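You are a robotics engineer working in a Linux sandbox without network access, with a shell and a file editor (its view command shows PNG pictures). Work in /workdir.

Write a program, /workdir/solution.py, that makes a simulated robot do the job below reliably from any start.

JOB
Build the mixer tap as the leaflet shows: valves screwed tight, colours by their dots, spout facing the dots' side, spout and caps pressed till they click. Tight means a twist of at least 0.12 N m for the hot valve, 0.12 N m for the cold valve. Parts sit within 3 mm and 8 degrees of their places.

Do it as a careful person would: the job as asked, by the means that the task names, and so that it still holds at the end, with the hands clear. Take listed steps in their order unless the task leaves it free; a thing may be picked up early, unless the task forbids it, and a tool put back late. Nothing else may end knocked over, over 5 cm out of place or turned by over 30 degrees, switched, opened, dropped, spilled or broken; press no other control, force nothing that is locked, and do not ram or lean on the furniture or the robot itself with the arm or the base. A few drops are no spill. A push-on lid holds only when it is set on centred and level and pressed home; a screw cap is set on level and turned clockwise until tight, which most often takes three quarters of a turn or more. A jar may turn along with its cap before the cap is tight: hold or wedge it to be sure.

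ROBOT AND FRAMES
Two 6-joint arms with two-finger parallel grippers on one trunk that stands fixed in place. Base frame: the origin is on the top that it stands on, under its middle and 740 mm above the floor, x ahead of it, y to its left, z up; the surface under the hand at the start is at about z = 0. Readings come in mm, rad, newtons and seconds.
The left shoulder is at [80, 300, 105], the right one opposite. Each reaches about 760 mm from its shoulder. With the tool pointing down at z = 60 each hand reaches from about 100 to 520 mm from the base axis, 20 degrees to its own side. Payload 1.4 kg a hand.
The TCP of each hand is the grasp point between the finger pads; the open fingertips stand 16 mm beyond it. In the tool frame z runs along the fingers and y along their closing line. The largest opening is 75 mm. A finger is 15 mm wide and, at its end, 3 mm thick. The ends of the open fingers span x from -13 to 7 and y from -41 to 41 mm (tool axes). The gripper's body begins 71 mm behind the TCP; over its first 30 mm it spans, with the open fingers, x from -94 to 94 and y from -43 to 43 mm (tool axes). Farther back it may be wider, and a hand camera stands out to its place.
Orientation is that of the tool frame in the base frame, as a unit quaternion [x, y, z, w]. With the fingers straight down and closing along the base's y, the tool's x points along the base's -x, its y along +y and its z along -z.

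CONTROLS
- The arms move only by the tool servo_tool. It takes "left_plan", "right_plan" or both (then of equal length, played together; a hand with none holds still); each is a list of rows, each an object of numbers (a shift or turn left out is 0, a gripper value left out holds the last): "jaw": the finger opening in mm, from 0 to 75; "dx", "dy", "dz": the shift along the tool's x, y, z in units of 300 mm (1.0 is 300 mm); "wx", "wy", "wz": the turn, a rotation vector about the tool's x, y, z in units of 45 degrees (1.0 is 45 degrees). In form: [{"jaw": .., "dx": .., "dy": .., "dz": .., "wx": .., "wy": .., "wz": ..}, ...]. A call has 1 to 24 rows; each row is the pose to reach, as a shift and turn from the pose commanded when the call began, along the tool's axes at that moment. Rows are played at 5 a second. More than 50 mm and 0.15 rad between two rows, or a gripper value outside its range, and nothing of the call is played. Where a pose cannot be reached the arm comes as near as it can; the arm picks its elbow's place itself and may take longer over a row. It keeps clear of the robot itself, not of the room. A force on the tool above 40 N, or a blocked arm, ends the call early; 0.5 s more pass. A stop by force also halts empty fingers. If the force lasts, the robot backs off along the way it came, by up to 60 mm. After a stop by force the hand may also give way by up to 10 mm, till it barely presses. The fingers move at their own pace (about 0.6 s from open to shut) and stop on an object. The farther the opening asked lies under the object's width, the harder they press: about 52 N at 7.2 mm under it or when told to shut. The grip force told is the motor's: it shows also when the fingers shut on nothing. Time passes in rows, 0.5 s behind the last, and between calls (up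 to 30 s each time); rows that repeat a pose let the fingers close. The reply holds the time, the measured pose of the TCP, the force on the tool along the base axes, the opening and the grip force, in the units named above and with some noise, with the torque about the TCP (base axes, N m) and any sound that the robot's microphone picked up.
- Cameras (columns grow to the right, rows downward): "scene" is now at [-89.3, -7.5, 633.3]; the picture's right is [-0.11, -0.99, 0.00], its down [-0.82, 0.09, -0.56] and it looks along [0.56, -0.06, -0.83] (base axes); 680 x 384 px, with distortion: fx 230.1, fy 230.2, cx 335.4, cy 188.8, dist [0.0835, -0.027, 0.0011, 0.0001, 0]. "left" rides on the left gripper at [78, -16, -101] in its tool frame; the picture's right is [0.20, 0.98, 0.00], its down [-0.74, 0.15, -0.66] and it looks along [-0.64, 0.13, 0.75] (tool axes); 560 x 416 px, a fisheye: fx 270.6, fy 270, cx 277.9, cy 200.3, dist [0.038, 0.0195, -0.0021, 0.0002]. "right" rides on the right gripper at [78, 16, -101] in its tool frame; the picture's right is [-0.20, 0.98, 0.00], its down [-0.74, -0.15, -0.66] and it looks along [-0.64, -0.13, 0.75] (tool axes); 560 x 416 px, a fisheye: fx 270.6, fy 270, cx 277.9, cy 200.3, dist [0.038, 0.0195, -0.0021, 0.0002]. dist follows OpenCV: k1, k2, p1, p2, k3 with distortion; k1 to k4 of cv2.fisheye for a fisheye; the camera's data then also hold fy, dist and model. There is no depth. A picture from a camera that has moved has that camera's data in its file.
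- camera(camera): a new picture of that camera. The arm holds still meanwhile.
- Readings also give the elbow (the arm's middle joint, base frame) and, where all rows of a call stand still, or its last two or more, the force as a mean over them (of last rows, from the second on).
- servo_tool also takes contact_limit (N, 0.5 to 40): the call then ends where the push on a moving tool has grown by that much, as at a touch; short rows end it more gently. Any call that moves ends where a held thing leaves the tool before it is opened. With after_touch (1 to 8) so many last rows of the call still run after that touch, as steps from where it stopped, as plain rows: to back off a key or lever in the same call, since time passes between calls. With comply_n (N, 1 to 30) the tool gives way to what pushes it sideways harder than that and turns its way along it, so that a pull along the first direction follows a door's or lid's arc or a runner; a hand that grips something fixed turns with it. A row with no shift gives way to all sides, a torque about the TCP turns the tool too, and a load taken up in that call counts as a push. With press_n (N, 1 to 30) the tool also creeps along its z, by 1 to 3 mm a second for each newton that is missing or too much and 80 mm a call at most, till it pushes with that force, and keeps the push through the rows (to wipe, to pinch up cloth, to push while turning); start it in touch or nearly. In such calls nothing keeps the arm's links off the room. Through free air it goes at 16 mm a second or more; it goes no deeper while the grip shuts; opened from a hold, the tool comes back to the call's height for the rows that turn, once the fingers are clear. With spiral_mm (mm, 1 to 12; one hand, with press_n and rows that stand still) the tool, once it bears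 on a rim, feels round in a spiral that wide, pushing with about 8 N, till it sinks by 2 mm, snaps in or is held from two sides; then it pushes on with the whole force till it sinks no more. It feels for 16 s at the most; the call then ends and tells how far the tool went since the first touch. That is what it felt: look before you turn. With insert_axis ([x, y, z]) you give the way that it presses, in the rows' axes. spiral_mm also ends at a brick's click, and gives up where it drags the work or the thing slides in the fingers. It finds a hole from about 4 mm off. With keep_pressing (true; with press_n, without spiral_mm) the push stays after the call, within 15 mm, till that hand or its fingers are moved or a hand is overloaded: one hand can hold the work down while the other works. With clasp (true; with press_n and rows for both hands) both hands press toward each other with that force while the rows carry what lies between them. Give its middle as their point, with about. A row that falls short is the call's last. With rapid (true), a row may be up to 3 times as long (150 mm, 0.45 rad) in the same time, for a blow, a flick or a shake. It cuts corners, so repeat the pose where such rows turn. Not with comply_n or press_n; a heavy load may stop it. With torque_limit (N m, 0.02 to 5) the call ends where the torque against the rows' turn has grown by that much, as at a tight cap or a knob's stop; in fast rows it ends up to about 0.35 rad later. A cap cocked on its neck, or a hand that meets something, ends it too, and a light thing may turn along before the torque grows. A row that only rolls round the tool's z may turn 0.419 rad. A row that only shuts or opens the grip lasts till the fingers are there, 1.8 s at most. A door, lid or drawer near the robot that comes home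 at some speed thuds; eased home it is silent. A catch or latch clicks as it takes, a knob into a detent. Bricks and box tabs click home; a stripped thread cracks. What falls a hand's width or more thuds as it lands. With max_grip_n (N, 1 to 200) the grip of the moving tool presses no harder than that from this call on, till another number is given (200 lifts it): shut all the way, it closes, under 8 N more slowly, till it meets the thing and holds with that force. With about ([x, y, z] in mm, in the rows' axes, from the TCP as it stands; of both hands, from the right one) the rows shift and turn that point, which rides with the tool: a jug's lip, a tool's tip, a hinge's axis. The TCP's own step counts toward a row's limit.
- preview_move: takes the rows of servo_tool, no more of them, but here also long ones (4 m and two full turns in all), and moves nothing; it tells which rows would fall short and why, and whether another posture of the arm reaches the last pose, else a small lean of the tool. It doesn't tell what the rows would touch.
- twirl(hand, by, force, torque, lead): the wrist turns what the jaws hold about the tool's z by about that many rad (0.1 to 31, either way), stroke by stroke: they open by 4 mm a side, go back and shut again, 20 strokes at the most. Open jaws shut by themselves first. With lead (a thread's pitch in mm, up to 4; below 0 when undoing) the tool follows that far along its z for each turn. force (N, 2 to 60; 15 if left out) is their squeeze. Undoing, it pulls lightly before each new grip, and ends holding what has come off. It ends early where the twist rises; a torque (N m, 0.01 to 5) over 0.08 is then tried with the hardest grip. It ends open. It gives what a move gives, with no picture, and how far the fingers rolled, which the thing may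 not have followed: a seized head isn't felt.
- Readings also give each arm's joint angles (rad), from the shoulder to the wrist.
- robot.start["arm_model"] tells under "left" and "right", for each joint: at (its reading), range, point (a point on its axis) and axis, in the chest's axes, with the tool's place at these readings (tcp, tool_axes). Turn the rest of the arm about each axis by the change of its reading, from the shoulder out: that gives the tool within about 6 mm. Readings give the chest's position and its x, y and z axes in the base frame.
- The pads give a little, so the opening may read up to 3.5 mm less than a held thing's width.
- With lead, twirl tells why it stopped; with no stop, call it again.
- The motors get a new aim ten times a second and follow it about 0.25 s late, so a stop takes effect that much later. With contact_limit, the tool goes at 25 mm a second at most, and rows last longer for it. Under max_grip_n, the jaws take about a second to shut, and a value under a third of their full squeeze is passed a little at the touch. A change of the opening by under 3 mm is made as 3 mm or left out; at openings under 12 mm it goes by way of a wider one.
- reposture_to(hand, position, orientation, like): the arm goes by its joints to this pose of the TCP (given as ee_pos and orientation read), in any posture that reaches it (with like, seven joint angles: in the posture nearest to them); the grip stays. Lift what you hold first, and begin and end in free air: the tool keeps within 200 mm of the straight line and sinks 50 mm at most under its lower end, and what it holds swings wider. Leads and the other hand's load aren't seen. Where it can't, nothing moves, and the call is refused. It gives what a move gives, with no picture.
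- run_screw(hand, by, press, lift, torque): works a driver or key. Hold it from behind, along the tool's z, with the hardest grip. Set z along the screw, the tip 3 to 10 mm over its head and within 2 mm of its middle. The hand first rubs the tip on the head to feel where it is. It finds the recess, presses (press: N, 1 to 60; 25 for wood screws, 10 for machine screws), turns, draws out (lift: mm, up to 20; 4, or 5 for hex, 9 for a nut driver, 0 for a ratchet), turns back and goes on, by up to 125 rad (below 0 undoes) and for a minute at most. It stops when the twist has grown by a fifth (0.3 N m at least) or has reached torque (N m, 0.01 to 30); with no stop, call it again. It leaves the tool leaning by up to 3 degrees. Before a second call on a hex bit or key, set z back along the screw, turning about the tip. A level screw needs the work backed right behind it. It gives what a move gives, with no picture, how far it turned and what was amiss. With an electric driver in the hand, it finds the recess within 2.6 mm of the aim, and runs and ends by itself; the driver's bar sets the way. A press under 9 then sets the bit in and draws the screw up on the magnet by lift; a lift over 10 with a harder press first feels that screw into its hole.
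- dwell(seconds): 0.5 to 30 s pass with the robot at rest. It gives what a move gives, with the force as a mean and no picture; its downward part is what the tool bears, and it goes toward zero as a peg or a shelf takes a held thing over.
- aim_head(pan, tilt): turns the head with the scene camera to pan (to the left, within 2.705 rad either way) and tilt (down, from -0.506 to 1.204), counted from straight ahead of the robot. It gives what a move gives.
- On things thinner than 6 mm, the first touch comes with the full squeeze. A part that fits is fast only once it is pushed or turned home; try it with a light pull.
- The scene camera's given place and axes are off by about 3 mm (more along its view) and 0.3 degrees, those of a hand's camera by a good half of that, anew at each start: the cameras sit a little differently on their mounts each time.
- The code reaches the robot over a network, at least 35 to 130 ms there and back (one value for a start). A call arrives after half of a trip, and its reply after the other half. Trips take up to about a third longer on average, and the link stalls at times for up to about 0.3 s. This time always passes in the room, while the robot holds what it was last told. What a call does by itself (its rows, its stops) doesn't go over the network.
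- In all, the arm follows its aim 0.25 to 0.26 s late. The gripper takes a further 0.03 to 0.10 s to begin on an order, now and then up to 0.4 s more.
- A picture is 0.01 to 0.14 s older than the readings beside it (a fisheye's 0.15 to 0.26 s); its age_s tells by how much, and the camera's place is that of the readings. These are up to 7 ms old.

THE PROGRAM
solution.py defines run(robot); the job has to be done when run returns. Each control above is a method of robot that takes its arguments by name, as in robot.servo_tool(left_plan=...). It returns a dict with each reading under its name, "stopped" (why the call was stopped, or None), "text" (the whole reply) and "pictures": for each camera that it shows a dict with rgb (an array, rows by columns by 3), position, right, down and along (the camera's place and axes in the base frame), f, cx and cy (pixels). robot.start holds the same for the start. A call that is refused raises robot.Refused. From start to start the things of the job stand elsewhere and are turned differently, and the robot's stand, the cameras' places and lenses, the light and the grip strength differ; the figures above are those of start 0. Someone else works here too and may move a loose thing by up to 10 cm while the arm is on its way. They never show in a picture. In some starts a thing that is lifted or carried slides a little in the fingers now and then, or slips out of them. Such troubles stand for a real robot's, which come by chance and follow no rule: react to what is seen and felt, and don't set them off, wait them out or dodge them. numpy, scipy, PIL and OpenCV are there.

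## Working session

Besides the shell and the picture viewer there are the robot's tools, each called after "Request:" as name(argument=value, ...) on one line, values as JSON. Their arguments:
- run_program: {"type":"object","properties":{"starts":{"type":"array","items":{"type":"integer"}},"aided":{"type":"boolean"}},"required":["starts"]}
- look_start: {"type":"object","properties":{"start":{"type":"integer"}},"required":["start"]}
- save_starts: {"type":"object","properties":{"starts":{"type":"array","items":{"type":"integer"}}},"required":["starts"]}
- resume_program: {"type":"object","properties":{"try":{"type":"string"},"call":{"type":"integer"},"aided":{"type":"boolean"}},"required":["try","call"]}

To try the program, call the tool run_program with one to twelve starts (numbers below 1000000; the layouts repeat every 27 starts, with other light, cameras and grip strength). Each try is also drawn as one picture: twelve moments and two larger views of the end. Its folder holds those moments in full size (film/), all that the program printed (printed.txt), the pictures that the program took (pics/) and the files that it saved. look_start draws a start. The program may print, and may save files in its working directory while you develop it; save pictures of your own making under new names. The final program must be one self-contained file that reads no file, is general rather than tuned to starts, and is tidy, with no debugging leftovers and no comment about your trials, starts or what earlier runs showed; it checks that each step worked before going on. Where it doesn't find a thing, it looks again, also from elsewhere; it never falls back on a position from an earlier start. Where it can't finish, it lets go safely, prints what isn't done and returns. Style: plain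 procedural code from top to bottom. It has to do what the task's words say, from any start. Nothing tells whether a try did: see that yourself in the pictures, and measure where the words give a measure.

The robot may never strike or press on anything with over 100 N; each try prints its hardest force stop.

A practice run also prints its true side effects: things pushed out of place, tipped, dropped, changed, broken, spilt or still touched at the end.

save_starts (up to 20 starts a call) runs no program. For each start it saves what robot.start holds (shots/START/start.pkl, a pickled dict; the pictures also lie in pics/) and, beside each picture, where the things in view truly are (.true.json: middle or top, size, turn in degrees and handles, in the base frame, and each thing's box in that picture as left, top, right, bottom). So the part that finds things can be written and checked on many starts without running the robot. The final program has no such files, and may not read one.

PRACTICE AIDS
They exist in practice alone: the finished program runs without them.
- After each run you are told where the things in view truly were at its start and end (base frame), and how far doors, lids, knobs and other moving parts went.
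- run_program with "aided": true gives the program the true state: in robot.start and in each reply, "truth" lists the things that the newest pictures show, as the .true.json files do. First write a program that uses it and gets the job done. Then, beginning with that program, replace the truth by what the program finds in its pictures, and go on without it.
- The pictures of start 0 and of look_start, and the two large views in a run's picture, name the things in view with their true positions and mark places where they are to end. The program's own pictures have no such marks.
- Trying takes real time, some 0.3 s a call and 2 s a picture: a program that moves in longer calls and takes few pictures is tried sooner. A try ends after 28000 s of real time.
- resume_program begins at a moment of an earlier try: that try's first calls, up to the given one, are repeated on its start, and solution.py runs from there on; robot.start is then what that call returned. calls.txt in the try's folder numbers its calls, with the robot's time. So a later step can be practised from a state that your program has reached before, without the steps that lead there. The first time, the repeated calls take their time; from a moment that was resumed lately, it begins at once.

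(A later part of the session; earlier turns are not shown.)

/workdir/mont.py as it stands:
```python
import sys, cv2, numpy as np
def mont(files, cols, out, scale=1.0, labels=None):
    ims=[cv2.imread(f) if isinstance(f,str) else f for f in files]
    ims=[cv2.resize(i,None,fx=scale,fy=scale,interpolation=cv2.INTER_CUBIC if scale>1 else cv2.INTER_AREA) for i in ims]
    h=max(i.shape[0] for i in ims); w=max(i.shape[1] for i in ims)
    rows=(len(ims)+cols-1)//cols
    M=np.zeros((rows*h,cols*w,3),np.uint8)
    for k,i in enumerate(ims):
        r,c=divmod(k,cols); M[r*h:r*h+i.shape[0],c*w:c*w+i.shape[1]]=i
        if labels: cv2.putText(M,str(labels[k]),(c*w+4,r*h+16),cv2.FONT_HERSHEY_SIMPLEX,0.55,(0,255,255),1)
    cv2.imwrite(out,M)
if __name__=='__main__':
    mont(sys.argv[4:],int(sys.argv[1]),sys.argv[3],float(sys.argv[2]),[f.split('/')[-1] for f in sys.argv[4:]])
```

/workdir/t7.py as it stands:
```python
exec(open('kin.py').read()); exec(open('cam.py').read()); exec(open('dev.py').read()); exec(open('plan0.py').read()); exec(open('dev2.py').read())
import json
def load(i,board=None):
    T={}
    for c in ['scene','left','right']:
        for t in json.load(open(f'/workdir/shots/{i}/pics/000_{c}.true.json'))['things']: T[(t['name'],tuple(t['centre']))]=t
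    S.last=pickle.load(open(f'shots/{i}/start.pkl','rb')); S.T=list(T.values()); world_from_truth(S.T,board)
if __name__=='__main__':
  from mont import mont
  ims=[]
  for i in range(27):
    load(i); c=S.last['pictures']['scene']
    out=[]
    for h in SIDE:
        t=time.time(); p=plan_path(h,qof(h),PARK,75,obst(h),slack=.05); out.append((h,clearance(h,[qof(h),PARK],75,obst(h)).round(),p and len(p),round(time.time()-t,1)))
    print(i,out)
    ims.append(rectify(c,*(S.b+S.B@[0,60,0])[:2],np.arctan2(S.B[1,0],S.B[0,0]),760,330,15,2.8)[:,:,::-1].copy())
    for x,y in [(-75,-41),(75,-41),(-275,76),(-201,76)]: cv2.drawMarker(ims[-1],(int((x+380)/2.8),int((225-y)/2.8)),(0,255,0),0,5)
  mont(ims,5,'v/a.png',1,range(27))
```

```bash
cd /workdir && cat src/a_kin.py && cat plan0.py
```

```text
"""Builds the mixer tap: valves, covers, cross handles, caps, spout. Lengths in mm, angles in rad."""
import cv2
import numpy as np
from scipy.optimize import least_squares
from scipy.spatial.transform import Rotation

UP = np.array([0.0, 0.0, 1.0])
FLAT = np.array([1.0, 1.0, 0.0])
SIDE = {"left": 1.0, "right": -1.0}
OTHER = {"left": "right", "right": "left"}

# Per hand: calibration, commanded pose, camera mount and the thing it holds.
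ARM = {hand: dict(fix=np.zeros(15), aim=None, mount=None, held=None, load=None) for hand in SIDE}
# The robot, its newest readings, and what is known of the table.
NOW = {}
WORLD = dict(board=None, fixtures={}, parts=[], board_views=[], pictures=[])


# ------------------------------------------------------------------ geometry

def unit(v):
    v = np.asarray(v, float)
    return v / (np.linalg.norm(v, axis=-1, keepdims=True) + 1e-12)


def length(v):
    return np.linalg.norm(v, axis=-1)


def rot(axis, angle):
    """Rotation matrices about a coordinate axis."""
    angle = np.asarray(angle, float)
    i, j = (axis + 1) % 3, (axis + 2) % 3
    R = np.zeros(angle.shape + (3, 3))
    R[..., axis, axis] = 1
    R[..., i, i] = R[..., j, j] = np.cos(angle)
    R[..., j, i] = np.sin(angle)
    R[..., i, j] = -np.sin(angle)
    return R


def turn(vector):
    return Rotation.from_rotvec(vector).as_matrix()


def turn_vector(R):
    return Rotation.from_matrix(R).as_rotvec()


def turn_onto(a, b):
    """The shortest rotation that takes direction a onto direction b."""
    axis = np.cross(unit(a), unit(b))
    return turn(unit(axis + 1e-9) * np.arctan2(length(axis), unit(a) @ unit(b)))


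def yaw_of(R):
    return np.arctan2(R[1, 0] - R[0, 1], R[0, 0] + R[1, 1])


def tilt_of(R):
    return np.arccos(np.clip(R[2, 2], -1, 1))


def tool_axes(yaw, pitch):
    """Fingers down, then leaned toward the heading yaw by pitch; they close across that heading."""
    return rot(2, yaw) @ rot(1, -np.asarray(pitch)) @ np.diag([-1.0, 1.0, -1.0])


def chain(a, b):
    """Poses are (position, axes). Returns pose b, given in the frame of pose a, in a's outer frame."""
    return a[0] + (a[1] @ b[0][..., None])[..., 0], a[1] @ b[1]


def inverse(a):
    R = np.swapaxes(a[1], -1, -2)
    return -(R @ a[0][..., None])[..., 0], R


def shifted(pose, shift):
    return pose[0] + shift, pose[1]


# ------------------------------------------------------------------ arm kinematics

UPPER, FORE, FORE_BEND, WRIST, HAND, CRANK = 264.0, 252.24, 0.2402, 73.9, 166.4, 43.8
JOINT_LOW = np.array([-2.583, -1.536, 0.035, -1.536, 0.035, -2.059]) + 0.052
JOINT_HIGH = np.array([3.019, 2.059, 3.054, 1.536, 3.107, 2.059]) - 0.052
HOME = np.array([0.0, 0.43, 1.27, np.pi - 1.7, np.pi / 2, 0.0])


def arm_foot(hand):
    return np.array([60.0, 300.0 * SIDE[hand], 0.0])


def forward(hand, q):
    """The tool pose as the motors read it, and the points along the arm."""
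    s = SIDE[hand]
    swing = rot(2, -s * q[..., 0])
    shoulder = arm_foot(hand) + 105 * UP + 20 * swing[..., 0]
    elbow = shoulder + UPPER * (swing @ rot(1, q[..., 1]))[..., 2]
    wrist = elbow + FORE * (swing @ rot(1, q[..., 1] + q[..., 2] - FORE_BEND))[..., 2]
    link = swing @ rot(1, q[..., 1] + q[..., 2] + q[..., 3])
    knuckle = wrist + WRIST * link[..., 2]
    R = link @ rot(0, -s * (q[..., 4] - np.pi / 2)) @ rot(2, -s * q[..., 5])
    return (knuckle + HAND * R[..., 2] + CRANK * R[..., 0], R), (shoulder, elbow, wrist, knuckle, link)


def backward(hand, pose):
    """Joint angles for a pose, and how far the elbow is from being stretched out."""
    s = SIDE[hand]
    p, R = pose
    c = p - HAND * R[..., 2] - CRANK * R[..., 0] - arm_foot(hand) - 105 * UP
    swing = np.arctan2(c[..., 1], c[..., 0])
    M = rot(2, -swing) @ R
    pitch = np.arctan2(M[..., 0, 2], M[..., 2, 2]) % (2 * np.pi)
    out = np.hypot(c[..., 0], c[..., 1]) - 20 - WRIST * np.sin(pitch)
    high = c[..., 2] - WRIST * np.cos(pitch)
    cosine = (out ** 2 + high ** 2 - UPPER ** 2 - FORE ** 2) / (2 * UPPER * FORE)
    bend = np.arccos(np.clip(cosine, -1, 1))
    lift = np.arctan2(out, high) - np.arctan2(FORE * np.sin(bend), UPPER + FORE * np.cos(bend))
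    q = [-s * swing, lift, bend + FORE_BEND, pitch - lift - bend - FORE_BEND,
         np.pi / 2 + s * np.arcsin(np.clip(M[..., 1, 2], -1, 1)), -s * np.arctan2(M[..., 1, 0], M[..., 1, 1])]
    return np.stack(q, -1), np.where(cosine > 1, 1 - cosine, bend / 2) - 0.04


def true_pose(hand, q, fix=None):
    """Where the tool really is at these joint readings. fix: joint offsets, arm shift, camera shift and turn."""
    fix = ARM[hand]["fix"] if fix is None else fix
    return shifted(forward(hand, q + fix[:6])[0], fix[6:9])


def joints_for(hand, pose):
    """Joint readings that put the real tool at a pose, and the room left to the nearest limit."""
    fix = ARM[hand]["fix"]
    q, slack = backward(hand, shifted(pose, -fix[6:9]))
    q = q - fix[:6]
    return q, np.minimum(np.minimum(q - JOINT_LOW, JOINT_HIGH - q).min(-1), np.minimum(slack, (q[..., 2] - FORE_BEND) / 2 - 0.04))


def true_camera(hand, q, fix=None):
    fix = ARM[hand]["fix"] if fix is None else fix
    return chain(chain(true_pose(hand, q, fix), ARM[hand]["mount"]), (fix[9:12], turn(fix[12:15])))


def read_pose(hand):
    return np.array(NOW[hand + "_ee_pos"], float), Rotation.from_quat(NOW[hand + "_orientation"]).as_matrix()


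def joints(hand):
    return backward(hand, read_pose(hand))[0]


def tool_pose(hand):
    return true_pose(hand, joints(hand))


def opening(hand):
    return NOW[hand + "_grip_width"]


def solid(centre, half, R=np.eye(3), radius=0.0):
    return np.asarray(centre, float), np.asarray(half, float), np.asarray(R, float), float(radius)
def unit(v):
    v=np.asarray(v,float); return v/np.linalg.norm(v,axis=-1,keepdims=True)
def frame_along(z):
    z=unit(z); x=unit(np.cross([0,1,0] if abs(z[1])<0.9 else [1,0,0],z)); return np.c_[x,np.cross(z,x),z]
def rod(a,b,r):
    a,b=np.asarray(a,float),np.asarray(b,float)
    return solid((a+b)/2,[0,0,np.linalg.norm(b-a)/2],frame_along(b-a),r)
def solid_distance(s,P):
    c,h,R,r=s; q=np.abs((P-c)@R)-h
    flat=np.hypot(np.maximum(q[...,0],0),np.maximum(q[...,1],0))+np.minimum(np.maximum(q[...,0],q[...,1]),0)-r
    return np.hypot(np.maximum(flat,0),np.maximum(q[...,2],0))+np.minimum(np.maximum(flat,q[...,2]),0)
def finger_balls():
    out=[]
    for z,r,back,n in [(14.5,1.5,-11,4),(9,2,-18,5),(2,2.5,-25,5),(-6,3.5,-33,5),(-15,5,-42,4),(-26,7,-54,4),(-38,10,-74,4),(-52,14,-99,4)]:
        out+=[(x,r,z,r) for x in np.linspace(5-r,back+r,n)]
    return np.array(out)
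FINGER=finger_balls()
def tool_balls(h,jaw):
    s=SIDE[h]
    f=FINGER+[0,jaw/2,0,0]
    body=[(x,y,-72,12) for x in (-90,-65,-37,-9) for y in(-39,-13,13,39)]+[(-44,0,z,31) for z in(-100,-125,-150,-175)]+[(-86,0,-95,18)]
    body+=[(85,-17*s,-105,18)]+[(85-d,-17*s*(1-d/130),-105-d*.15,7) for d in(22,36,50,64,78,92)]
    return np.vstack([f,f*[1,-1,1,1],body])
def arm_balls(h,q):
    p,R,(sh,el,wr,c)=fk(h,q); along=unit(c-wr); side=rot(2,-SIDE[h]*q[...,0])[...,1]; out=np.cross(along,side)
    bend=unit(el-sh); fore=(rot(2,-SIDE[h]*q[...,0])@rot(1,q[...,1]+q[...,2]))[...,2]; knee=wr-245*fore
    B=[(sh+t*(el-sh),36) for t in(.2,.4,.6,.8,1)]+[(knee+t*(wr-knee),34) for t in(0,.2,.4,.6,.8)]+[(wr,42),(wr+35*along,34),(c+55*out,34),(c+78*out,34)]
    return p,R,np.stack([b[0] for b in B],-2),np.array([b[1] for b in B],float)
POST=[rod([0,0,0],[0,0,35],50),rod([0,0,0],[0,0,110],38),rod([-3,0,100],[-180,0,640],22)]
def mount(h): return [rod([60,300*SIDE[h],0],[60,300*SIDE[h],150],68),solid([60,300*SIDE[h],0],[48,118,62])]
def clearance(h,q,jaw,solids,load=None,slack=0.02,floor=True):
    q=np.atleast_2d(q); p,R,A,ar=arm_balls(h,q)
    tb=tool_balls(h,jaw)
    if load is not None: tb=np.vstack([tb,load])
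    T=p[:,None]+tb[:,:3]@R.transpose(0,2,1); tr=tb[:,3]+slack*np.linalg.norm(tb[:,:3],axis=1)
    P=np.concatenate([T,A],1); r=np.r_[tr,ar+3]
    d=P[...,2]-r if floor else np.full(P.shape[:2],200.)
    lo,hi=P.min(1)-80,P.max(1)+80
    for s in solids:
        ext=np.abs(s[2])@(s[1]+[s[3],s[3],0]); k=np.nonzero(((lo<s[0]+ext)&(hi>s[0]-ext)).all(1))[0]
        if len(k): d[k]=np.minimum(d[k],solid_distance(s,P[k])-r)
    n=len(tb)
    for s in mount(h): d[:,:n]=np.minimum(d[:,:n],solid_distance(s,T)-tr)
    d[:,n+10:]=np.minimum(d[:,n+10:],solid_distance(POST[2],A[:,10:])-ar[10:]-28)
    k=2*len(FINGER); own=np.linalg.norm(T[:,k:,None]-A[:,None,:8],axis=-1)-tr[k:,None]-ar[:8]
    return np.minimum(d.min(1),own.min((1,2)))
def arm_solids(h,q,jaw):
    p,R,A,ar=arm_balls(h,q)
    return mount(h)+[rod(A[0],A[4],40),rod(A[5],A[10],42),rod(A[10],A[13],45),solid(p+R@[-46,0,-90],[54,jaw/2+32,106],R),rod(p+R@[0,0,-115],p+R@[104,-17*SIDE[h],-105],22)]+[solid(a,[0,0,40],radius=40) for a in A[[4,5,10,13]]]
REACH=np.array([600,550,450,260,200,130.])
def joint_line(a,b,step=12):
    n=int(np.ceil(np.abs((b-a)*REACH).sum()*.6/step))+1
    return a+np.linspace(0,1,n+1)[:,None]*(b-a)
def plan_path(h,q0,q1,jaw,solids,load=None,margin=14,slack=.02,rng=np.random.default_rng(0)):
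    ends=np.array([q0,q1]); c=clearance(h,ends,jaw,solids,load,slack)
    def free(Q):
        gap=np.linalg.norm((Q[:,None]-ends)*REACH,axis=-1)
        need=np.minimum(margin,(c-1.5+.12*gap).min(1))
        return clearance(h,Q,jaw,solids,load,slack)>=need
    def edge(a,b): return free(joint_line(a,b)).all()
    if edge(q0,q1): return [q0,q1]
    lo,hi=np.maximum(Q_LO+.05,ends.min(0)-.9),np.minimum(Q_HI-.05,ends.max(0)+.9)
    trees=[([q0],[-1]),([q1],[-1])]
    def grow(tree,goal,limit):
        i=np.argmin(np.linalg.norm((np.array(tree[0])-goal)*REACH,axis=1)); Q=joint_line(tree[0][i],goal)
        ok=free(Q[:limit]); n=len(ok) if ok.all() else np.argmin(ok)-1
        if n<2: return False,None
        tree[0].append(Q[n-1]); tree[1].append(i); return n==len(Q),Q[n-1]
    for it in range(600):
        a,b=trees[it%2],trees[1-it%2]
        goal=rng.uniform(lo,hi) if it%3 else np.clip(a[0][rng.integers(len(a[0]))]+rng.normal(0,.2,6),lo,hi)
        _,new=grow(a,goal,25)
        if new is None or not grow(b,new,999)[0]: continue
        halves=[]
        for nodes,parent in trees:
            i,chain=len(nodes)-1,[]
            while i>=0: chain.append(nodes[i]); i=parent[i]
            halves.append(chain)
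        path=halves[0][::-1]+halves[1][1:]
        for _ in range(40):
            if len(path)<3: break
            i,j=np.sort(rng.choice(len(path)-1,2,replace=False)); u=path[i]+rng.random()*(path[i+1]-path[i]); v=path[j]+rng.random()*(path[j+1]-path[j])
            if edge(u,v): path=path[:i+1]+[u,v]+path[j+1:]
        short=[path[0]]; i=0
        while i<len(path)-1:
            i=next((j for j in range(len(path)-1,i+1,-1) if edge(path[i],path[j])),i+1); short.append(path[i])
        return short
    return None
def path_poses(h,path):
    out=[]
    for a,b in zip(path[:-1],path[1:]):
        for n in range(1,300):
            P,Rs,_=fk(h,a+np.linspace(0,1,n+1)[:,None]*(b-a))
            if np.linalg.norm(np.diff(P,axis=0),axis=1).max()<40 and Rot.from_matrix(Rs[:-1].transpose(0,2,1)@Rs[1:]).magnitude().max()<0.125: break
        out+=list(zip(P[1:],Rs[1:]))+[(P[-1],Rs[-1])]
    return out
def board_solids(o,B):
    return [solid(o+[0,0,7.5],[135,55,7.5],B),solid(o+[0,0,25],[100,26,11],B)]+[rod(o+B@[x,0,30],o+B@[x,0,61.5],19) for x in(-75,0,75)]
def leaflet_solids(o,B):
    return [solid(o+B@[0,-29+9,133-4],[210,10,150],B@rot(0,-.468)),solid(o+B@[0,50,100],[210,47,100],B)]
def spout_solids(o,B):
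    pts=[[0,47,20]]+[[0,47*np.cos(a),112+47*np.sin(a)] for a in np.linspace(0,np.pi,7)]+[[0,-47,82]]
    pts=o+np.array(pts)@B.T
    return [rod(a,b,11) for a,b in zip(pts[:-1],pts[1:])]+[rod(o+B@[0,47,20],o+B@[0,47,43],16)]
def stand_solids(o,B):
    return [solid(o+B@[0,47,13],[30,30,13],B),solid(o+B@[0,-20,3.5],[20,42,3.5],B),rod(o+B@[0,-47,0],o+B@[0,-47,82],8)]
```

```bash
cd /workdir && cat vis.py && cat cam.py && cat vdev.py
```

```text
# ---------------------------------------------------------------- pictures
PLAIN, WARM, RED, BLUE, DARK = range(5)
def turn(w): return Rot.from_rotvec(w).as_matrix()
def pixels(pic,P): return project(pic,(P-pic['eye'])@pic['axes'])
def gripper_mask(pic,h,jaw):
    p,R=pic['tool']; balls=tool_balls(h,jaw); n=len(FINGER); mask=np.zeros(pic['rgb'].shape[:2],np.uint8)
    spokes=np.vstack([np.eye(3),-np.eye(3)])
    for group in(balls[:n],balls[n:2*n],balls[2*n:2*n+21]):
        P=(group[:,None,:3]+(group[:,None,3:]+1.5)*spokes).reshape(-1,3)
        cv2.fillConvexPoly(mask,cv2.convexHull(project(pic,(p+P@R.T-pic['position'])@cam_axes(pic)).astype(np.int32)),1)
    return mask>0
def blocked(eye,P,solids,start=2.5):
    d=eye-P; L=np.linalg.norm(d,axis=-1,keepdims=True); d=d/L; hit=np.zeros(len(P),bool)
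    for s in solids:
        t=((s[0]-P)*d).sum(-1); size=np.linalg.norm(s[1]+[s[3],s[3],0])
        k=np.nonzero(~hit&(np.linalg.norm(P+t[:,None]*d-s[0],axis=1)<size)&(t>-size))[0]
        t=np.maximum(t[k]-size,start)
        for _ in range(14):
            if not len(k): break
            gap=solid_distance(s,P[k]+t[:,None]*d[k]); hit[k[(gap<0.05)&(t<L[k,0])]]=True
            t=t+np.maximum(gap,0)*1.1+0.3; keep=(gap>=0.05)&(gap<3*size); k,t=k[keep],t[keep]
    return hit
def develop(pic,solids=()):
    rgb=pic['rgb'].astype(np.float32); H,W=rgb.shape[:2]
    ok=np.zeros((H,W),bool); ok[2:-2,2:-2]=True
    if pic['model']=='fisheye':
        v,u=np.mgrid[:H,:W]; rim=np.hypot(u-pic['cx'],v-pic['cy'])
        ok&=~gripper_mask(pic,pic['hand'],pic['jaw'])&(rim<292)
    uv=np.argwhere(ok[::8,::8])[:,::-1]*8; d=rays(pic,uv)@pic['axes'].T
    P=pic['eye']-d*(pic['eye'][2]/np.minimum(d[:,2],-1e-3))[:,None]
    on=(np.abs(P[:,0]-330)<330)&(np.abs(P[:,1])<450); on[on]=~blocked(pic['eye'],P[on],solids)
    colours=rgb[uv[on,1],uv[on,0]] if on.sum()>30 else rgb[ok]
    bright=colours.sum(1); lo,hi=np.percentile(bright,[15,70]); table=np.median(colours[(bright>=lo)&(bright<=hi)],0)+2
    img=cv2.GaussianBlur(rgb/table.astype(np.float32),(0,0),0.7); total=img.sum(2)+0.35
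    pic.update(img=img,ok=ok,table=table,warm=(img[...,0]-img[...,2])/total,red=(img[...,0]-img[...,1])/total)
    return pic
def sample(image,uv,how=cv2.INTER_LINEAR):
    flat=uv.reshape(-1,2).astype(np.float32); n=len(flat); flat=np.resize(flat,(n//1024+1,1024,2))
    out=cv2.remap(image,flat,None,how,borderMode=cv2.BORDER_REPLICATE)
    return out.reshape((-1,)+image.shape[2:])[:n].reshape(uv.shape[:-1]+image.shape[2:])
def usable(pic,uv): return sample(pic['ok'].astype(np.uint8),uv,cv2.INTER_NEAREST)>0
def edge_response(pic,uv,normal,kind,width=0.6):
    inner,outer=sample(pic['img'],uv-width*normal,cv2.INTER_CUBIC),sample(pic['img'],uv+width*normal,cv2.INTER_CUBIC)
    step=np.linalg.norm(inner-outer,axis=-1)
    a,b=uv-(width+1.4)*normal,uv+(width+1.4)*normal
    warm=sample(pic['warm'],a)-sample(pic['warm'],b); red=sample(pic['red'],a)-sample(pic['red'],b)
    gate=np.select([kind==WARM,kind==RED,kind==BLUE,kind==DARK],[warm/.08,red/.10,-warm/.10,(outer-inner).sum(-1)/(step+1e-6)],1.0)
    return step*np.clip(gate,0,1)*usable(pic,a)*usable(pic,b)
# ---------------------------------------------------------------- outlines: rows of point, tangent, outward, kind
def outline(P,T,N,kind):
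    return np.column_stack([P,np.broadcast_to(T,P.shape),np.broadcast_to(N,P.shape),np.broadcast_to(kind,len(P))])
def straight(a,b,out,kind,gap=5):
    a,b=np.array(a,float),np.array(b,float); n=max(2,int(np.linalg.norm(b-a)/gap))
    return outline(a+(np.arange(n)[:,None]+.5)/n*(b-a),unit(b-a),out,kind)
def ring(centre,r,kind,gap=2.5):
    a=np.linspace(0,2*np.pi,max(10,int(2*np.pi*r/gap)),endpoint=False); out=np.c_[np.cos(a),np.sin(a),0*a]
    return outline(centre+r*out,np.cross([0,0,1],out),out,kind)
def box_outline(eye,centre,half,kind):
    rows=[]; e=eye-centre; I=np.eye(3)
    for i,j,k in((0,1,2),(1,2,0),(2,0,1)):
        for a in(-1,1):
            for b in(-1,1):
                if (a*e[i]>half[i])!=(b*e[j]>half[j]):
                    mid=centre+a*half[i]*I[i]+b*half[j]*I[j]; rows.append(straight(mid-half[k]*I[k],mid+half[k]*I[k],a*I[i]+b*I[j],kind))
    return np.vstack(rows)
def board_outline(eye):
    rows=[box_outline(eye,np.array([0,0,7.5]),[135,55,7.5],WARM),ring([-75,-41,15],10,RED),ring([75,-41,15],10,BLUE)]
    rows+=[ring([x,y,15],4,PLAIN) for x in(-123,123) for y in(-42,42)]
    for x in(-75,0,75): rows+=[ring([x,0,61.3],19,PLAIN,3.5),ring([x,0,61.3],10.3 if x else 11.3,PLAIN,3.5)]
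    return np.vstack(rows)
def laid_out(pic,rows,o,R):
    P=o+rows[:,:3]@R.T; uv=pixels(pic,P); t=pixels(pic,P+.05*rows[:,3:6]@R.T)-uv; out=pixels(pic,P+.05*rows[:,6:9]@R.T)-uv
    n=unit(t[:,::-1]*[-1,1]+1e-12); return P,uv,n*np.where((n*out).sum(1)<0,-1,1)[:,None]
def seen_outline(pic,shape,o,R,solids):
    rows=shape((pic['eye']-o)@R); P,uv,_=laid_out(pic,rows,o,R)
    return rows[(unit(P-pic['eye'])@pic['axes'][:,2]>.3)&~blocked(pic['eye'],P,solids)]
def best_shifts(pic,rows,o,R,reach,count=3):
    P,uv,n=laid_out(pic,rows[::max(1,len(rows)//130)],o,R); kind=rows[::max(1,len(rows)//130),9]
    g=np.arange(-reach,reach+.1,2.); shifts=np.stack(np.meshgrid(g,g),-1)
    score=np.minimum(edge_response(pic,uv+shifts[:,:,None],n,kind,1.8),.5)@np.where(kind==PLAIN,.35,1)
    score=score.astype(np.float32); peaks=np.argwhere(score>=cv2.dilate(score,np.ones((5,5))))
    peaks=peaks[np.argsort(-score[peaks[:,0],peaks[:,1]])[:count]]
    return uv.mean(0),shifts[peaks[:,0],peaks[:,1]]
def cross_matrix(v): return np.cross(np.eye(3),v)
def fit_outline(pic,shape,o,R,cov,solids,x=None,reaches=(6,4,3,2,1.5,1.5)):
    x=np.zeros(6) if x is None else x.copy(); prior=np.linalg.inv(cov); info=np.zeros((6,6)); support=0; count=0
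    for reach in reaches:
        o1,R1=o+x[:3],turn(x[3:])@R; move=lambda s:(o1+turn(x[3:])@(s[0]-o),s[1],turn(x[3:])@s[2],s[3])
        rows=seen_outline(pic,shape,o1,R1,[move(s) for s in solids[0]]+solids[1]); P,uv,n=laid_out(pic,rows,o1,R1)
        keep=usable(pic,uv+2*n)&usable(pic,uv-2*n); rows,P,uv,n=rows[keep],P[keep],uv[keep],n[keep]; count=len(rows)
        if count<8: support=0; break
        s=np.arange(-reach-.5,reach+.6,.25); E=edge_response(pic,uv[:,None]+s[:,None]*n[:,None],n[:,None],rows[:,9:])
        peak=np.zeros_like(E); peak[:,1:-1]=E[:,1:-1]*((E[:,1:-1]>=E[:,:-2])&(E[:,1:-1]>E[:,2:]))
        j=np.clip((np.sqrt(peak)*np.exp(-.5*(s/reach)**2)).argmax(1),1,len(s)-2); i=np.arange(count)
        a,b,c=E[i,j-1],E[i,j],E[i,j+1]; off=s[j]+.125*np.clip((a-c)/np.minimum(a-2*b+c,-1e-9),-1,1)
        weight=np.clip((peak[i,j]-.04)/.15,0,1)
        G=np.stack([((pixels(pic,P+.05*e)-uv)*n).sum(1)/.05 for e in np.eye(3)],1); J=np.c_[G,np.cross(P-o1,G)]
        dx=np.zeros(6); scale=max(.45,reach/3.5)
        for _ in range(6):
            w=weight/(1+((off-J@dx)/scale)**2)**1.5/scale**2*.25; info=J.T@(J*w[:,None])
            dx=np.linalg.solve(info+prior,J.T@(w*off)-prior@x)
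        x=np.r_[x[:3]+dx[:3],Rot.from_matrix(turn(dx[3:])@turn(x[3:])).as_rotvec()]
        support=(weight*np.exp(-.5*((off-J@dx)/.6)**2)).sum()
    return dict(o=o+x[:3],R=turn(x[3:])@R,x=x,info=info,support=support,share=support/max(count,1),strain=x@prior@x)
def camera_doubt(pic,o,shift,angle):
    A=np.block([[np.eye(3),-cross_matrix(o-pic['eye'])],[np.zeros((3,3)),np.eye(3)]])
    return A@np.diag([shift**2]*3+[angle**2]*3)@A.T
def search_outline(pic,shape,o,R,cov,solids,reach):
    rows=seen_outline(pic,shape,o,R,solids[0]+solids[1])
    if len(rows)<8: return None
    mid,shifts=best_shifts(pic,rows,o,R,reach); P,uv,n=laid_out(pic,rows,o,R); fits=[]
    G=np.stack([(pixels(pic,P+.05*e)-uv)/.05 for e in np.eye(3)],-1); J=np.concatenate([G,np.cross((P-o)[:,None],G)],-1).mean(0)
    for shift in shifts:
        x=cov@J.T@np.linalg.solve(J@cov@J.T+np.eye(2),shift); fits.append(fit_outline(pic,shape,o,R,cov,solids,x))
    return max(fits,key=lambda f:f['support']-f['strain']*.5)
import numpy as np, cv2
def cam_axes(c): return np.array([c['right'],c['down'],c['along']],float).T
def project(c,P):
    P=np.asarray(P,float); x,y,z=P[...,0],P[...,1],P[...,2]; k=c['dist']
    if c['model']=='fisheye':
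        r=np.hypot(x,y)+1e-9; t=np.arctan2(r,z); t2=np.minimum(t,1.5)**2
        s=t*(1+t2*(k[0]+t2*(k[1]+t2*(k[2]+t2*k[3]))))/r; u,v=x*s,y*s
    else:
        z=np.maximum(z,1e-3); x,y=x/z,y/z; r2=np.minimum(x*x+y*y,4); s=1+r2*(k[0]+r2*(k[1]+r2*k[4]))
        u=x*s+2*k[2]*x*y+k[3]*(r2+2*x*x); v=y*s+k[2]*(r2+2*y*y)+2*k[3]*x*y
    return np.stack([c['cx']+c['f']*u,c['cy']+c['fy']*v],-1)
def rays(c,uv):
    uv=np.asarray(uv,float); u=(uv[...,0]-c['cx'])/c['f']; v=(uv[...,1]-c['cy'])/c['fy']; k=c['dist']
    if c['model']=='fisheye':
        d=np.hypot(u,v)+1e-9; t=d.copy()
        for _ in range(12):
            t2=t*t; t=0.5*t+0.5*d/(1+t2*(k[0]+t2*(k[1]+t2*(k[2]+t2*k[3]))))
        return np.stack([u/d*np.sin(t),v/d*np.sin(t),np.cos(t)],-1)
    x,y=u.copy(),v.copy()
    for _ in range(12):
        r2=x*x+y*y; s=1+r2*(k[0]+r2*(k[1]+r2*k[4]))
        x,y=(u-2*k[2]*x*y-k[3]*(r2+2*x*x))/s,(v-k[2]*(r2+2*y*y)-2*k[3]*x*y)/s
    d=np.stack([x,y,np.ones_like(x)],-1); return d/np.linalg.norm(d,axis=-1,keepdims=True)
def onplane(c,uv,z,pos=None,R=None):
    pos=np.array(c['position']) if pos is None else pos; R=cam_axes(c) if R is None else R
    d=rays(c,uv)@R.T; return pos+d*((z-pos[2])/d[...,2])[...,None]
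def rectify(c,x0,y0,yaw,w,h,z,res,pos=None,R=None):
    pos=np.array(c['position']) if pos is None else pos; R=cam_axes(c) if R is None else R
    a,b=np.meshgrid(np.arange(-w/2,w/2,res),-np.arange(-h/2,h/2,res)); cs,sn=np.cos(yaw),np.sin(yaw)
    P=np.stack([x0+cs*a-sn*b,y0+sn*a+cs*b,np.full_like(a,z)],-1)
    m=project(c,(P-pos)@R).astype(np.float32)
    return cv2.remap(c['rgb'],m[...,0],m[...,1],cv2.INTER_CUBIC)
exec(open("/workdir/t7.py").read().rsplit("if __name__",1)[0]); exec(open('/workdir/vis.py').read())
from mont import mont
def aspic(c):
    c=dict(c); c['eye']=np.array(c['position']); c['axes']=Rot.from_matrix(cam_axes(c)).as_matrix(); h=c['hand']
    if h!='scene': c['tool']=pose(h,c['read']); c['jaw']=c['read'][h+'_grip_width']; c['q']=np.delete(c['read'][h+'_joint angles'],2)
    return c
def draw(pic,items,zoom=1,crop=None):
    im=pic['rgb'][:,:,::-1].copy(); im[~pic['ok']]//=2; im=cv2.resize(im,None,fx=zoom,fy=zoom,interpolation=cv2.INTER_CUBIC)
    for rows,o,R,col in items:
        for u in laid_out(pic,rows,o,R)[1]:
            if np.abs(u).max()<2000: cv2.circle(im,tuple((((u+.5)*zoom-.5)*16).astype(int).tolist()),8,col,-1,cv2.LINE_AA,4)
    if crop is not None: im=cv2.getRectSubPix(im,(crop[1],crop[1]),tuple(map(float,crop[0]*zoom)))
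    return im[::-1,::-1].copy() if pic['model']=='fisheye' else im
```

```bash
cd /workdir && cat dev.py dev2.py dev3.py && cat t7.py && cat last.py mont.py
```

```text
import time, pickle
np.set_printoptions(precision=2, suppress=True, linewidth=160)
def ori(yaw,pitch=0): return rot(2,np.radians(yaw))@rot(1,-np.radians(pitch))@DOWN
class S: pass
def init(robot):
    S.r=robot; S.last=robot.start; S.log=[]; S.shots=[]
def pose(h,r=None):
    r=r or S.last
    return np.array(r[h+'_ee_pos'],float),Rot.from_quat(r[h+'_orientation']).as_matrix()
def call(name,**k):
    r=getattr(S.r,name)(**k)
    if 'left_ee_pos' in r: S.last=r
    S.log.append((name,k,r))
    for l in r['text'].split('\n'):
        if not l.startswith(('t:','left_','right_','chest','head','taken','stops so','left joints','right joints','truth')): print('   >>',l[:300])
    return r
def snap(h,tag=''):
    r=call('camera',camera=h); c=dict(r['pictures'][h]); c.update(hand=h,tag=tag,truth=r.get('truth'),read={k:v for k,v in S.last.items() if k not in('truth','pictures','text')})
    S.shots.append(c); return c
def row(d,w,jaw=None):
    o=dict(dx=d[0]/300,dy=d[1]/300,dz=d[2]/300,wx=w[0]/(np.pi/4),wy=w[1]/(np.pi/4),wz=w[2]/(np.pi/4))
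    if jaw is not None: o['jaw']=jaw
    return {k:float(v) for k,v in o.items()}
def play(h,poses,jaw=None,hold=0,**k):
    poses=list(poses)+[poses[-1]]*hold
    while poses:
        p0,R0=pose(h)
        rows=[row(R0.T@(p-p0),Rot.from_matrix(R0.T@R).as_rotvec(),jaw) for p,R in poses[:24]]; poses=poses[24:]
        r=call('servo_tool',**{h+'_plan':rows},**k)
        if r['stopped']: break
    return r
def line(h,p,R=None,jaw=None,step=35,hold=0,**k):
    p0,R0=pose(h); p=np.array(p,float); R=R0 if R is None else R; w=Rot.from_matrix(R0.T@R).as_rotvec()
    n=max(1,int(np.ceil(max(np.linalg.norm(p-p0)/step,np.linalg.norm(w)/0.12))))
    return play(h,[(p0+(p-p0)*i/n,R0@Rot.from_rotvec(w*i/n).as_matrix()) for i in range(1,n+1)],jaw,hold,**k)
def jmove(h,p,R,jaw=None,hold=2,**k):
    q1,room=ik(h,np.array(p,float),R)
    if room<0.01: print('unreachable',p,q1); return None
    q0=ik(h,*pose(h))[0]
    for n in range(1,200):
        P,Rs,_=fk(h,q0+np.linspace(0,1,n+1)[:,None]*(q1-q0))
        if np.linalg.norm(np.diff(P,axis=0),axis=1).max()<40 and Rot.from_matrix(Rs[:-1].transpose(0,2,1)@Rs[1:]).magnitude().max()<0.13: break
    return play(h,list(zip(P[1:],Rs[1:])),jaw,hold,**k)
def save(n='log.pkl'): pickle.dump((S.log,S.shots),open(n,'wb'))
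def show(h,tag=''):
    r=S.last; print(tag,'t',r['t'],'p',r[h+'_ee_pos'],'F',r[h+'_ft_force'],'M',r[h+'_moment'],'w',r[h+'_grip_width'],r[h+'_finger_force'])
def look_from(h,campos,tgt,tag='',up=0.3):
    s=SIDE[h]; cp=np.array([78,-16*s,-101.]); al=np.array([-.64,.13*s,.75]); dn=np.array([-.74,.15*s,-.66])
    d=al-up*dn; d/=np.linalg.norm(d); v=np.array(tgt,float)-campos; v/=np.linalg.norm(v)
    R0=Rot.align_vectors([v],[d])[0].as_matrix()
    Rs=Rot.from_rotvec(np.linspace(-np.pi,np.pi,72)[:,None]*v).as_matrix()@R0; ps=campos-Rs@cp
    q,room=ik(h,ps,Rs); sc=np.where(room>.03,-np.abs(q[:,5]),-9); k=sc.argmax()
    if sc[k]==-9: print('no view',campos); return
    jmove(h,ps[k],Rs[k]); return snap(h,tag)
def rzd(a): return rot(2,np.radians(a))
def world_from_truth(T,board=None):
    W={}; sp=[t for t in T if t['name']=='spout'][0]; B=rzd(sp['yaw']); o=np.array(sp['centre'])*[1,1,0]
    W['spout']=spout_solids(o+B@[0,-2.5,0],B); W['stand']=stand_solids(o+B@[0,-2.5,0],B)
    b=o-B@[200,105,0]
    if board is not None: b=np.array([board[0],board[1],0.]); S.B=rzd(board[2])
    else: S.B=B
    S.b=b; W['board']=board_solids(b,S.B); W['block']=[solid(b+B@[-238,76,20],[70,28,20],B)]
    W['wall']=[solid(b+B@[0,580,400],[2000,100,600],B)]; W['post']=POST
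    for i,t in enumerate(T):
        c=np.array(t['centre'])
        if t['name']=='tap leaflet': W['leaflet']=leaflet_solids(c*[1,1,0],rzd(t['yaw']))
        elif 'valve' in t['name'] and 'cover' not in t['name']:
            a=(rzd(t['yaw'])@rot(1,np.radians(t['tilt'])))[:,2]; W[t['name']]=[rod(c-35*a,c,12),rod(c,c+35*a,6)]
        elif t['name']!='spout': W[t['name']+str(i)]=[rod(c*[1,1,0],c*[1,1,2],t['size'][0]/2)]
    S.W=W
def qof(h): return np.delete(S.last[h+'_joint angles'],2)
def obst(h,skip=()):
    o='left' if h=='right' else 'right'
    return [s for k,v in S.W.items() if k not in skip for s in v]+arm_solids(o,qof(o),S.last[o+'_grip_width'])
def goq(h,q,jaw=None,load=None,skip=(),slack=.02):
    t=time.process_time(); path=plan_path(h,qof(h),np.array(q,float),max(jaw or 0,S.last[h+'_grip_width']),obst(h,skip),load,slack=slack)
    if path is None: print('NO PATH',q); return None
    return play(h,path_poses(h,path),jaw,1)
def go(h,p,R,**k):
    q,room=ik(h,np.array(p,float),R)
    if room<0.01: print('unreachable',p,q); return None
    return goq(h,q,**k)
def settle(h,p,R,n=2):
    for _ in range(n): line(h,p,R,hold=2)
PARK=np.array([0,-.9,1.7,1.0,1.57,0])
def tr(name,r=None,near=None):
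    T=[t for t in (r or S.log[-1][2]).get('truth',[]) if t['name']==name]
    if near is not None: T.sort(key=lambda t:np.linalg.norm(np.array(t['centre'][:2])-near[:2]))
    if not T: return None
    t=T[0]; return np.array(t['centre']),(rzd(t['yaw'])@rot(1,np.radians(t['tilt'])))[:,2],t
def ptr(name,near=None):
    t=tr(name,near=near); print('   truth',name,t and (t[2]['centre'],t[2]['yaw'],t[2]['tilt']))
def low_grasp(G,R,gap=1.5,gx=-3):
    low=min((R@[x,0,16])[2] for x in(-12,6)); gz=(G[2]-gap+low-R[2,0]*gx)/R[2,2]
    return G-R@[gx,0,gz]
def grip(h,jaw=0,**k):
    r=call('servo_tool',**{h+'_plan':[dict(jaw=jaw)]*3},**k); show(h,'grip'); return r
S.aim={}
def sync(h): S.aim[h]=pose(h)
def cplay(h,poses,jaw=None,hold=0,**k):
    poses=list(poses)+[poses[-1]]*hold
    while poses:
        p0,R0=S.aim[h]; part=poses[:24]; poses=poses[24:]
        rows=[row(R0.T@(p-p0),Rot.from_matrix(R0.T@R).as_rotvec(),jaw) for p,R in part]
        r=call('servo_tool',**{h+'_plan':rows},**k); S.aim[h]=part[-1]
        if r['stopped']: sync(h); break
    return r
def cline(h,p,R=None,jaw=None,step=10,hold=2,**k):
    p0,R0=S.aim[h]; p=np.array(p,float); R=R0 if R is None else R; w=Rot.from_matrix(R0.T@R).as_rotvec()
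    n=max(1,int(np.ceil(max(np.linalg.norm(p-p0)/step,np.linalg.norm(w)/0.1))))
    return cplay(h,[(p0+(p-p0)*i/n,R0@Rot.from_rotvec(w*i/n).as_matrix()) for i in range(1,n+1)],jaw,hold,**k)
def plan_upright(h,c,gz,jaw,dst,skip,pitches=(0,10,20,30,40),yaws=range(-180,180,15),dyaws=range(-180,180,15),up=35):
    out=[]; O=obst(h,skip)
    for pt in pitches:
        A=[];B=[]
        for y in yaws:
            R=ori(y,pt); p=low_grasp(c*[1,1,0]+[0,0,gz],R); q,room=ik(h,np.array([p,p+[0,0,30]]),np.array([R,R]))
            if room.min()>.03: A.append((min(clearance(h,q,jaw,O,floor=False).min(),8)+5*min(room.min(),.3),y,p,R))
        if not A: continue
        a=max(A,key=lambda a:a[0]); o=a[3].T@(c*[1,1,0]-a[2])
        for y in dyaws:
            R=ori(y,pt); p=dst-R@o; q,room=ik(h,np.array([p,p+[0,0,up]]),np.array([R,R]))
            if room.min()>.03: B.append((min(clearance(h,q,jaw,O).min(),8)+5*min(room.min(),.3),y,p,R))
        if B: b=max(B,key=lambda a:a[0]); out.append((a[0]+b[0]-pt/30,pt,a,b))
    o=max(out,key=lambda a:a[0]); print('plan',o[0],o[1],o[2][:2],o[3][:2]); return o[2][2:],o[3][2:]
exec(open('kin.py').read()); exec(open('cam.py').read()); exec(open('dev.py').read()); exec(open('plan0.py').read()); exec(open('dev2.py').read())
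import json
def load(i,board=None):
    T={}
    for c in ['scene','left','right']:
        for t in json.load(open(f'/workdir/shots/{i}/pics/000_{c}.true.json'))['things']: T[(t['name'],tuple(t['centre']))]=t
    S.last=pickle.load(open(f'shots/{i}/start.pkl','rb')); S.T=list(T.values()); world_from_truth(S.T,board)
if __name__=='__main__':
  from mont import mont
  ims=[]
  for i in range(27):
    load(i); c=S.last['pictures']['scene']
    out=[]
    for h in SIDE:
        t=time.time(); p=plan_path(h,qof(h),PARK,75,obst(h),slack=.05); out.append((h,clearance(h,[qof(h),PARK],75,obst(h)).round(),p and len(p),round(time.time()-t,1)))
    print(i,out)
    ims.append(rectify(c,*(S.b+S.B@[0,60,0])[:2],np.arctan2(S.B[1,0],S.B[0,0]),760,330,15,2.8)[:,:,::-1].copy())
    for x,y in [(-75,-41),(75,-41),(-275,76),(-201,76)]: cv2.drawMarker(ims[-1],(int((x+380)/2.8),int((225-y)/2.8)),(0,255,0),0,5)
  mont(ims,5,'v/a.png',1,range(27))
import sys,glob,pickle
from mont import mont
d=sorted(glob.glob('runs/*_start*'))[-1] if len(sys.argv)<2 or sys.argv[1]=='-' else glob.glob(f'runs/{sys.argv[1]}*')[0]
L,S=pickle.load(open(d+'/log.pkl','rb'))
I=[int(a) for a in sys.argv[2:]] or range(len(S))
crop=lambda im: im[::-1,::-1,::-1][70:390,100:480].copy() if im.shape[0]==416 else im[32:352,150:530,::-1].copy()
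mont([crop(S[i]['rgb']) for i in I],4,'v/a.png',1.0,[f'{i} {S[i]["tag"]}' for i in I])
import sys, cv2, numpy as np
def mont(files, cols, out, scale=1.0, labels=None):
    ims=[cv2.imread(f) if isinstance(f,str) else f for f in files]
    ims=[cv2.resize(i,None,fx=scale,fy=scale,interpolation=cv2.INTER_CUBIC if scale>1 else cv2.INTER_AREA) for i in ims]
    h=max(i.shape[0] for i in ims); w=max(i.shape[1] for i in ims)
    rows=(len(ims)+cols-1)//cols
    M=np.zeros((rows*h,cols*w,3),np.uint8)
    for k,i in enumerate(ims):
        r,c=divmod(k,cols); M[r*h:r*h+i.shape[0],c*w:c*w+i.shape[1]]=i
        if labels: cv2.putText(M,str(labels[k]),(c*w+4,r*h+16),cv2.FONT_HERSHEY_SIMPLEX,0.55,(0,255,255),1)
    cv2.imwrite(out,M)
if __name__=='__main__':
    mont(sys.argv[4:],int(sys.argv[1]),sys.argv[3],float(sys.argv[2]),[f.split('/')[-1] for f in sys.argv[4:]])
```

```bash
cd /workdir && cat t11.py t12.py && cat e7.py && cat shots/22/pics/000_scene.true.json | head -c 3000; ls shots/22 shots/22/pics
```

```text
exec(open('vdev.py').read())
import sys
for st in map(int,sys.argv[1:]):
    load(st); L,SH=pickle.load(open(f'runs/020_start{st}/log.pkl','rb')); ims=[]; out=[]
    others=[s for k,v in S.W.items() if k not in('board','wall','leaflet') for s in v]; own=[(s[0],s[1]-.3,s[2],max(s[3]-.5,0)) for s in S.W['board']]
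    for c in SH:
        t=time.time(); pic=develop(aspic(c),others+own)
        f=search_outline(pic,board_outline,S.b,S.B,camera_doubt(pic,S.b,12,.06),(own,others),40)
        if f is None: continue
        D=turn(f['x'][3:]); eye=S.b+D.T@(pic['eye']-f['o']); w=-f['x'][3:]
        print(c['hand'],pic['q'].round(1),(eye-pic['eye']).round(1),np.degrees(w).round(1),round(f['support']),round(f['share'],2),round(time.time()-t,1))
        mv=lambda s:(f['o']+D@(s[0]-S.b),s[1],D@s[2],s[3])
        ims.append(draw(pic,[(seen_outline(pic,board_outline,f['o'],f['R'],[mv(s) for s in own]+others),f['o'],f['R'],(0,255,0))])); out.append(({k:pic[k] for k in('hand','q','eye','axes','tool')},f))
    pickle.dump((S.b,S.B,out),open(f'fit{st}.pkl','wb'))
mont(ims[:12],4,'v/a.png',.7,range(12))
exec(open('vdev.py').read())
from scipy.optimize import least_squares
import sys
def gravity(h,q):
    def com(q):
        p,R,(sh,el,wr,c)=fk(h,q); return (1.47*(sh+el)/2+.98*(el+wr)/2+.47*(wr+c)/2+.4*c+.8*(p+R@[-40,0,-110]))[2]*9.81e-3
    return np.array([(com(q+1e-4*e)-com(q))/1e-4 for e in np.eye(6)])
def campose(h,q,x,mode,v):
    s=SIDE[h]; p0,R0,_=fk(h,q); dq=x[:6]/100
    if 'g' in mode: dq=dq+x[18:24]/100*v['g']
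    if 'k' in mode: dq=dq+x[24:30]/100*np.tanh(v['g']/.03)
    if 'd' in mode: dq=dq+x[24:30]/100*v['dir']
    if 's' in mode: dq=dq+x[24:30]/100*(q-[0,0,1.7,1,1.57,0])
    p,R,_=fk(h,q+dq); cp=R0.T@(v['eye']-p0); cR=R0.T@v['axes']
    if 'b' in mode: p=p+x[12:15]
    if 't' in mode: p=p+R@x[15:18]
    return p+R@(cp+x[6:9]),R@turn(x[9:12]/1000)@cR
def solve(st,mode,verbose=False):
    b,B,out=pickle.load(open(f'fit{st}.pkl','rb'))
    for i,(v,f) in enumerate(out): v['dir']=np.sign(v['q']-out[i-1][0]['q'])
    V=[(v,f) for v,f in out if f['share']>.62 and f['support']>150]
    for v,f in V:
        v['g']=gravity(v['hand'],v['q']); v['rel']=(f['R'].T@(v['eye']-f['o']),f['R'].T@v['axes'])
    def errs(x):
        o=b+[x[0],x[1],0]; Bm=rot(2,x[2]/100)@B; E=[]
        for v,f in V:
            e,A=campose(v['hand'],v['q'],x[3:33] if v['hand']=='left' else x[33:],mode,v); Am=Bm@v['rel'][1]; em=o+Bm@v['rel'][0]
            tip=v['axes'].T@(v['tool'][0]-v['eye'])
            E.append(np.r_[em+Am@tip-e-A@tip,Rot.from_matrix(Am@A.T).as_rotvec()*180/np.pi])
        return np.array(E)
    sig=np.r_[.3,.3,.1,np.tile(np.r_[[5]*6,[1.5]*3,[3]*3,[15]*3,[15]*3,[1]*6,[3]*6],2)]
    s=least_squares(lambda x:np.r_[(errs(x)/[.7,.7,.7,.2,.2,.2]).ravel(),x/sig],np.zeros(63),loss='soft_l1'); x=s.x
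    E=errs(x); print(st,mode,len(V),round(s.cost),'rms',np.sqrt((E**2).mean(0)).round(2),'med',np.median(np.abs(E),0).round(2))
    if verbose:
        print('  board',x[:3])
        for y in(x[3:33],x[33:]): print('  dq deg',np.degrees(y[:6]/100).round(1),'cam',y[6:12].round(1),'g',np.degrees(y[18:24]/100).round(2) if 'g' in mode else '','s',y[24:].round(1) if set('skd')&set(mode) else '','bt',y[12:18].round(1))
    return V,E
if __name__=='__main__':
  for st in(22,8,12,25):
    for mode in('','b','t','bt','bg','bk','bd'): solve(st,mode,mode=='bt')
def run(robot):
    init(robot); rng=np.random.default_rng(3); T=robot.start['truth']; world_from_truth(T)
    for h in SIDE:
        line(h,pose(h)[0]+[-40,0,20]); goq(h,PARK,slack=.05)
    C=np.array([t['centre'] for t in T])
    for h in SIDE:
        n=0; s=SIDE[h]
        while n<26:
            p=rng.uniform([50,-150,50],[700,600,200])*[1,s,1]; R=ori(rng.uniform(-180,180),rng.uniform(-50,50)); q,room=ik(h,p,R)
            if room<.06 or clearance(h,q,45,obst(h),slack=.06)[0]<25: continue
            cp=p+R@[78,-16*s,-101]; al=R@[-.64,.13*s,.75]; dn=R@[-.74,.15*s,-.66]; v=unit(np.vstack([C,S.b])-cp)
            vis=(v@al>.72)&(v@dn<.1)
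            if vis.sum()<4 or not vis[-1]: continue
            path=plan_path(h,qof(h),q,45,obst(h),margin=25,slack=.06)
            if path is None: continue
            play(h,path_poses(h,path),45,2); snap(h); n+=1
        goq(h,PARK,slack=.05)
    pickle.dump(([],S.shots),open('log.pkl','wb'))
{"time_s": 0.0, "things": [{"name": "valve cover", "centre": [639.0, 321.0, 13.0], "size": [37.0, 37.0, 26.0], "yaw": 62.0, "tilt": 0, "foot_top_z": [0.0, 26.0], "box": [307, 90, 316, 101]}, {"name": "cross handle", "centre": [468.0, 494.0, 9.0], "size": [58.0, 58.0, 17.0], "yaw": -2.0, "tilt": 0, "foot_top_z": [0.0, 17.0], "box": [242, 110, 259, 123]}, {"name": "valve cover", "centre": [160.0, -34.0, 13.0], "size": [37.0, 37.0, 26.0], "yaw": 105.0, "tilt": 0, "foot_top_z": [0.0, 26.0], "box": [373, 225, 387, 240]}, {"name": "cross handle", "centre": [354.0, -54.0, 9.0], "size": [58.0, 58.0, 17.0], "yaw": -161.0, "tilt": 0, "foot_top_z": [0.0, 17.0], "box": [388, 168, 408, 185]}, {"name": "hot valve", "centre": [315.0, 275.0, 11.0], "size": [25.0, 25.0, 70.0], "yaw": 111.0, "tilt": 98, "foot_top_z": [-6.0, 28.0], "box": [282, 159, 305, 167]}, {"name": "index cap", "centre": [69.0, -149.0, 6.0], "size": [19.0, 19.0, 12.0], "yaw": 7.0, "tilt": 0, "foot_top_z": [0.0, 13.0], "box": [416, 276, 426, 286]}, {"name": "cold valve", "centre": [431.0, 318.0, 11.0], "size": [25.0, 25.0, 70.0], "yaw": 84.0, "tilt": 98, "foot_top_z": [-6.0, 28.0], "box": [284, 131, 304, 139]}, {"name": "index cap", "centre": [611.0, 450.0, 6.0], "size": [19.0, 19.0, 12.0], "yaw": -106.0, "tilt": 0, "foot_top_z": [0.0, 13.0], "box": [275, 92, 280, 98]}, {"name": "spout", "centre": [260.0, -104.0, 88.0], "size": [32.0, 118.0, 161.0], "yaw": -135.0, "tilt": 0, "foot_top_z": [7.0, 168.0], "box": [400, 173, 441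, 206]}, {"name": "tap leaflet", "centre": [593.0, -114.0, 133.0], "size": [420.0, 193.0, 265.0], "yaw": -131.0, "tilt": 0, "foot_top_z": [0.0, 265.0], "box": [367, 8, 543, 182]}]}shots/22:
pics
start.pkl

shots/22/pics:
000_left.json
000_left.png
000_left.true.json
000_right.json
000_right.png
000_right.true.json
000_scene.json
000_scene.png
000_scene.true.json
```

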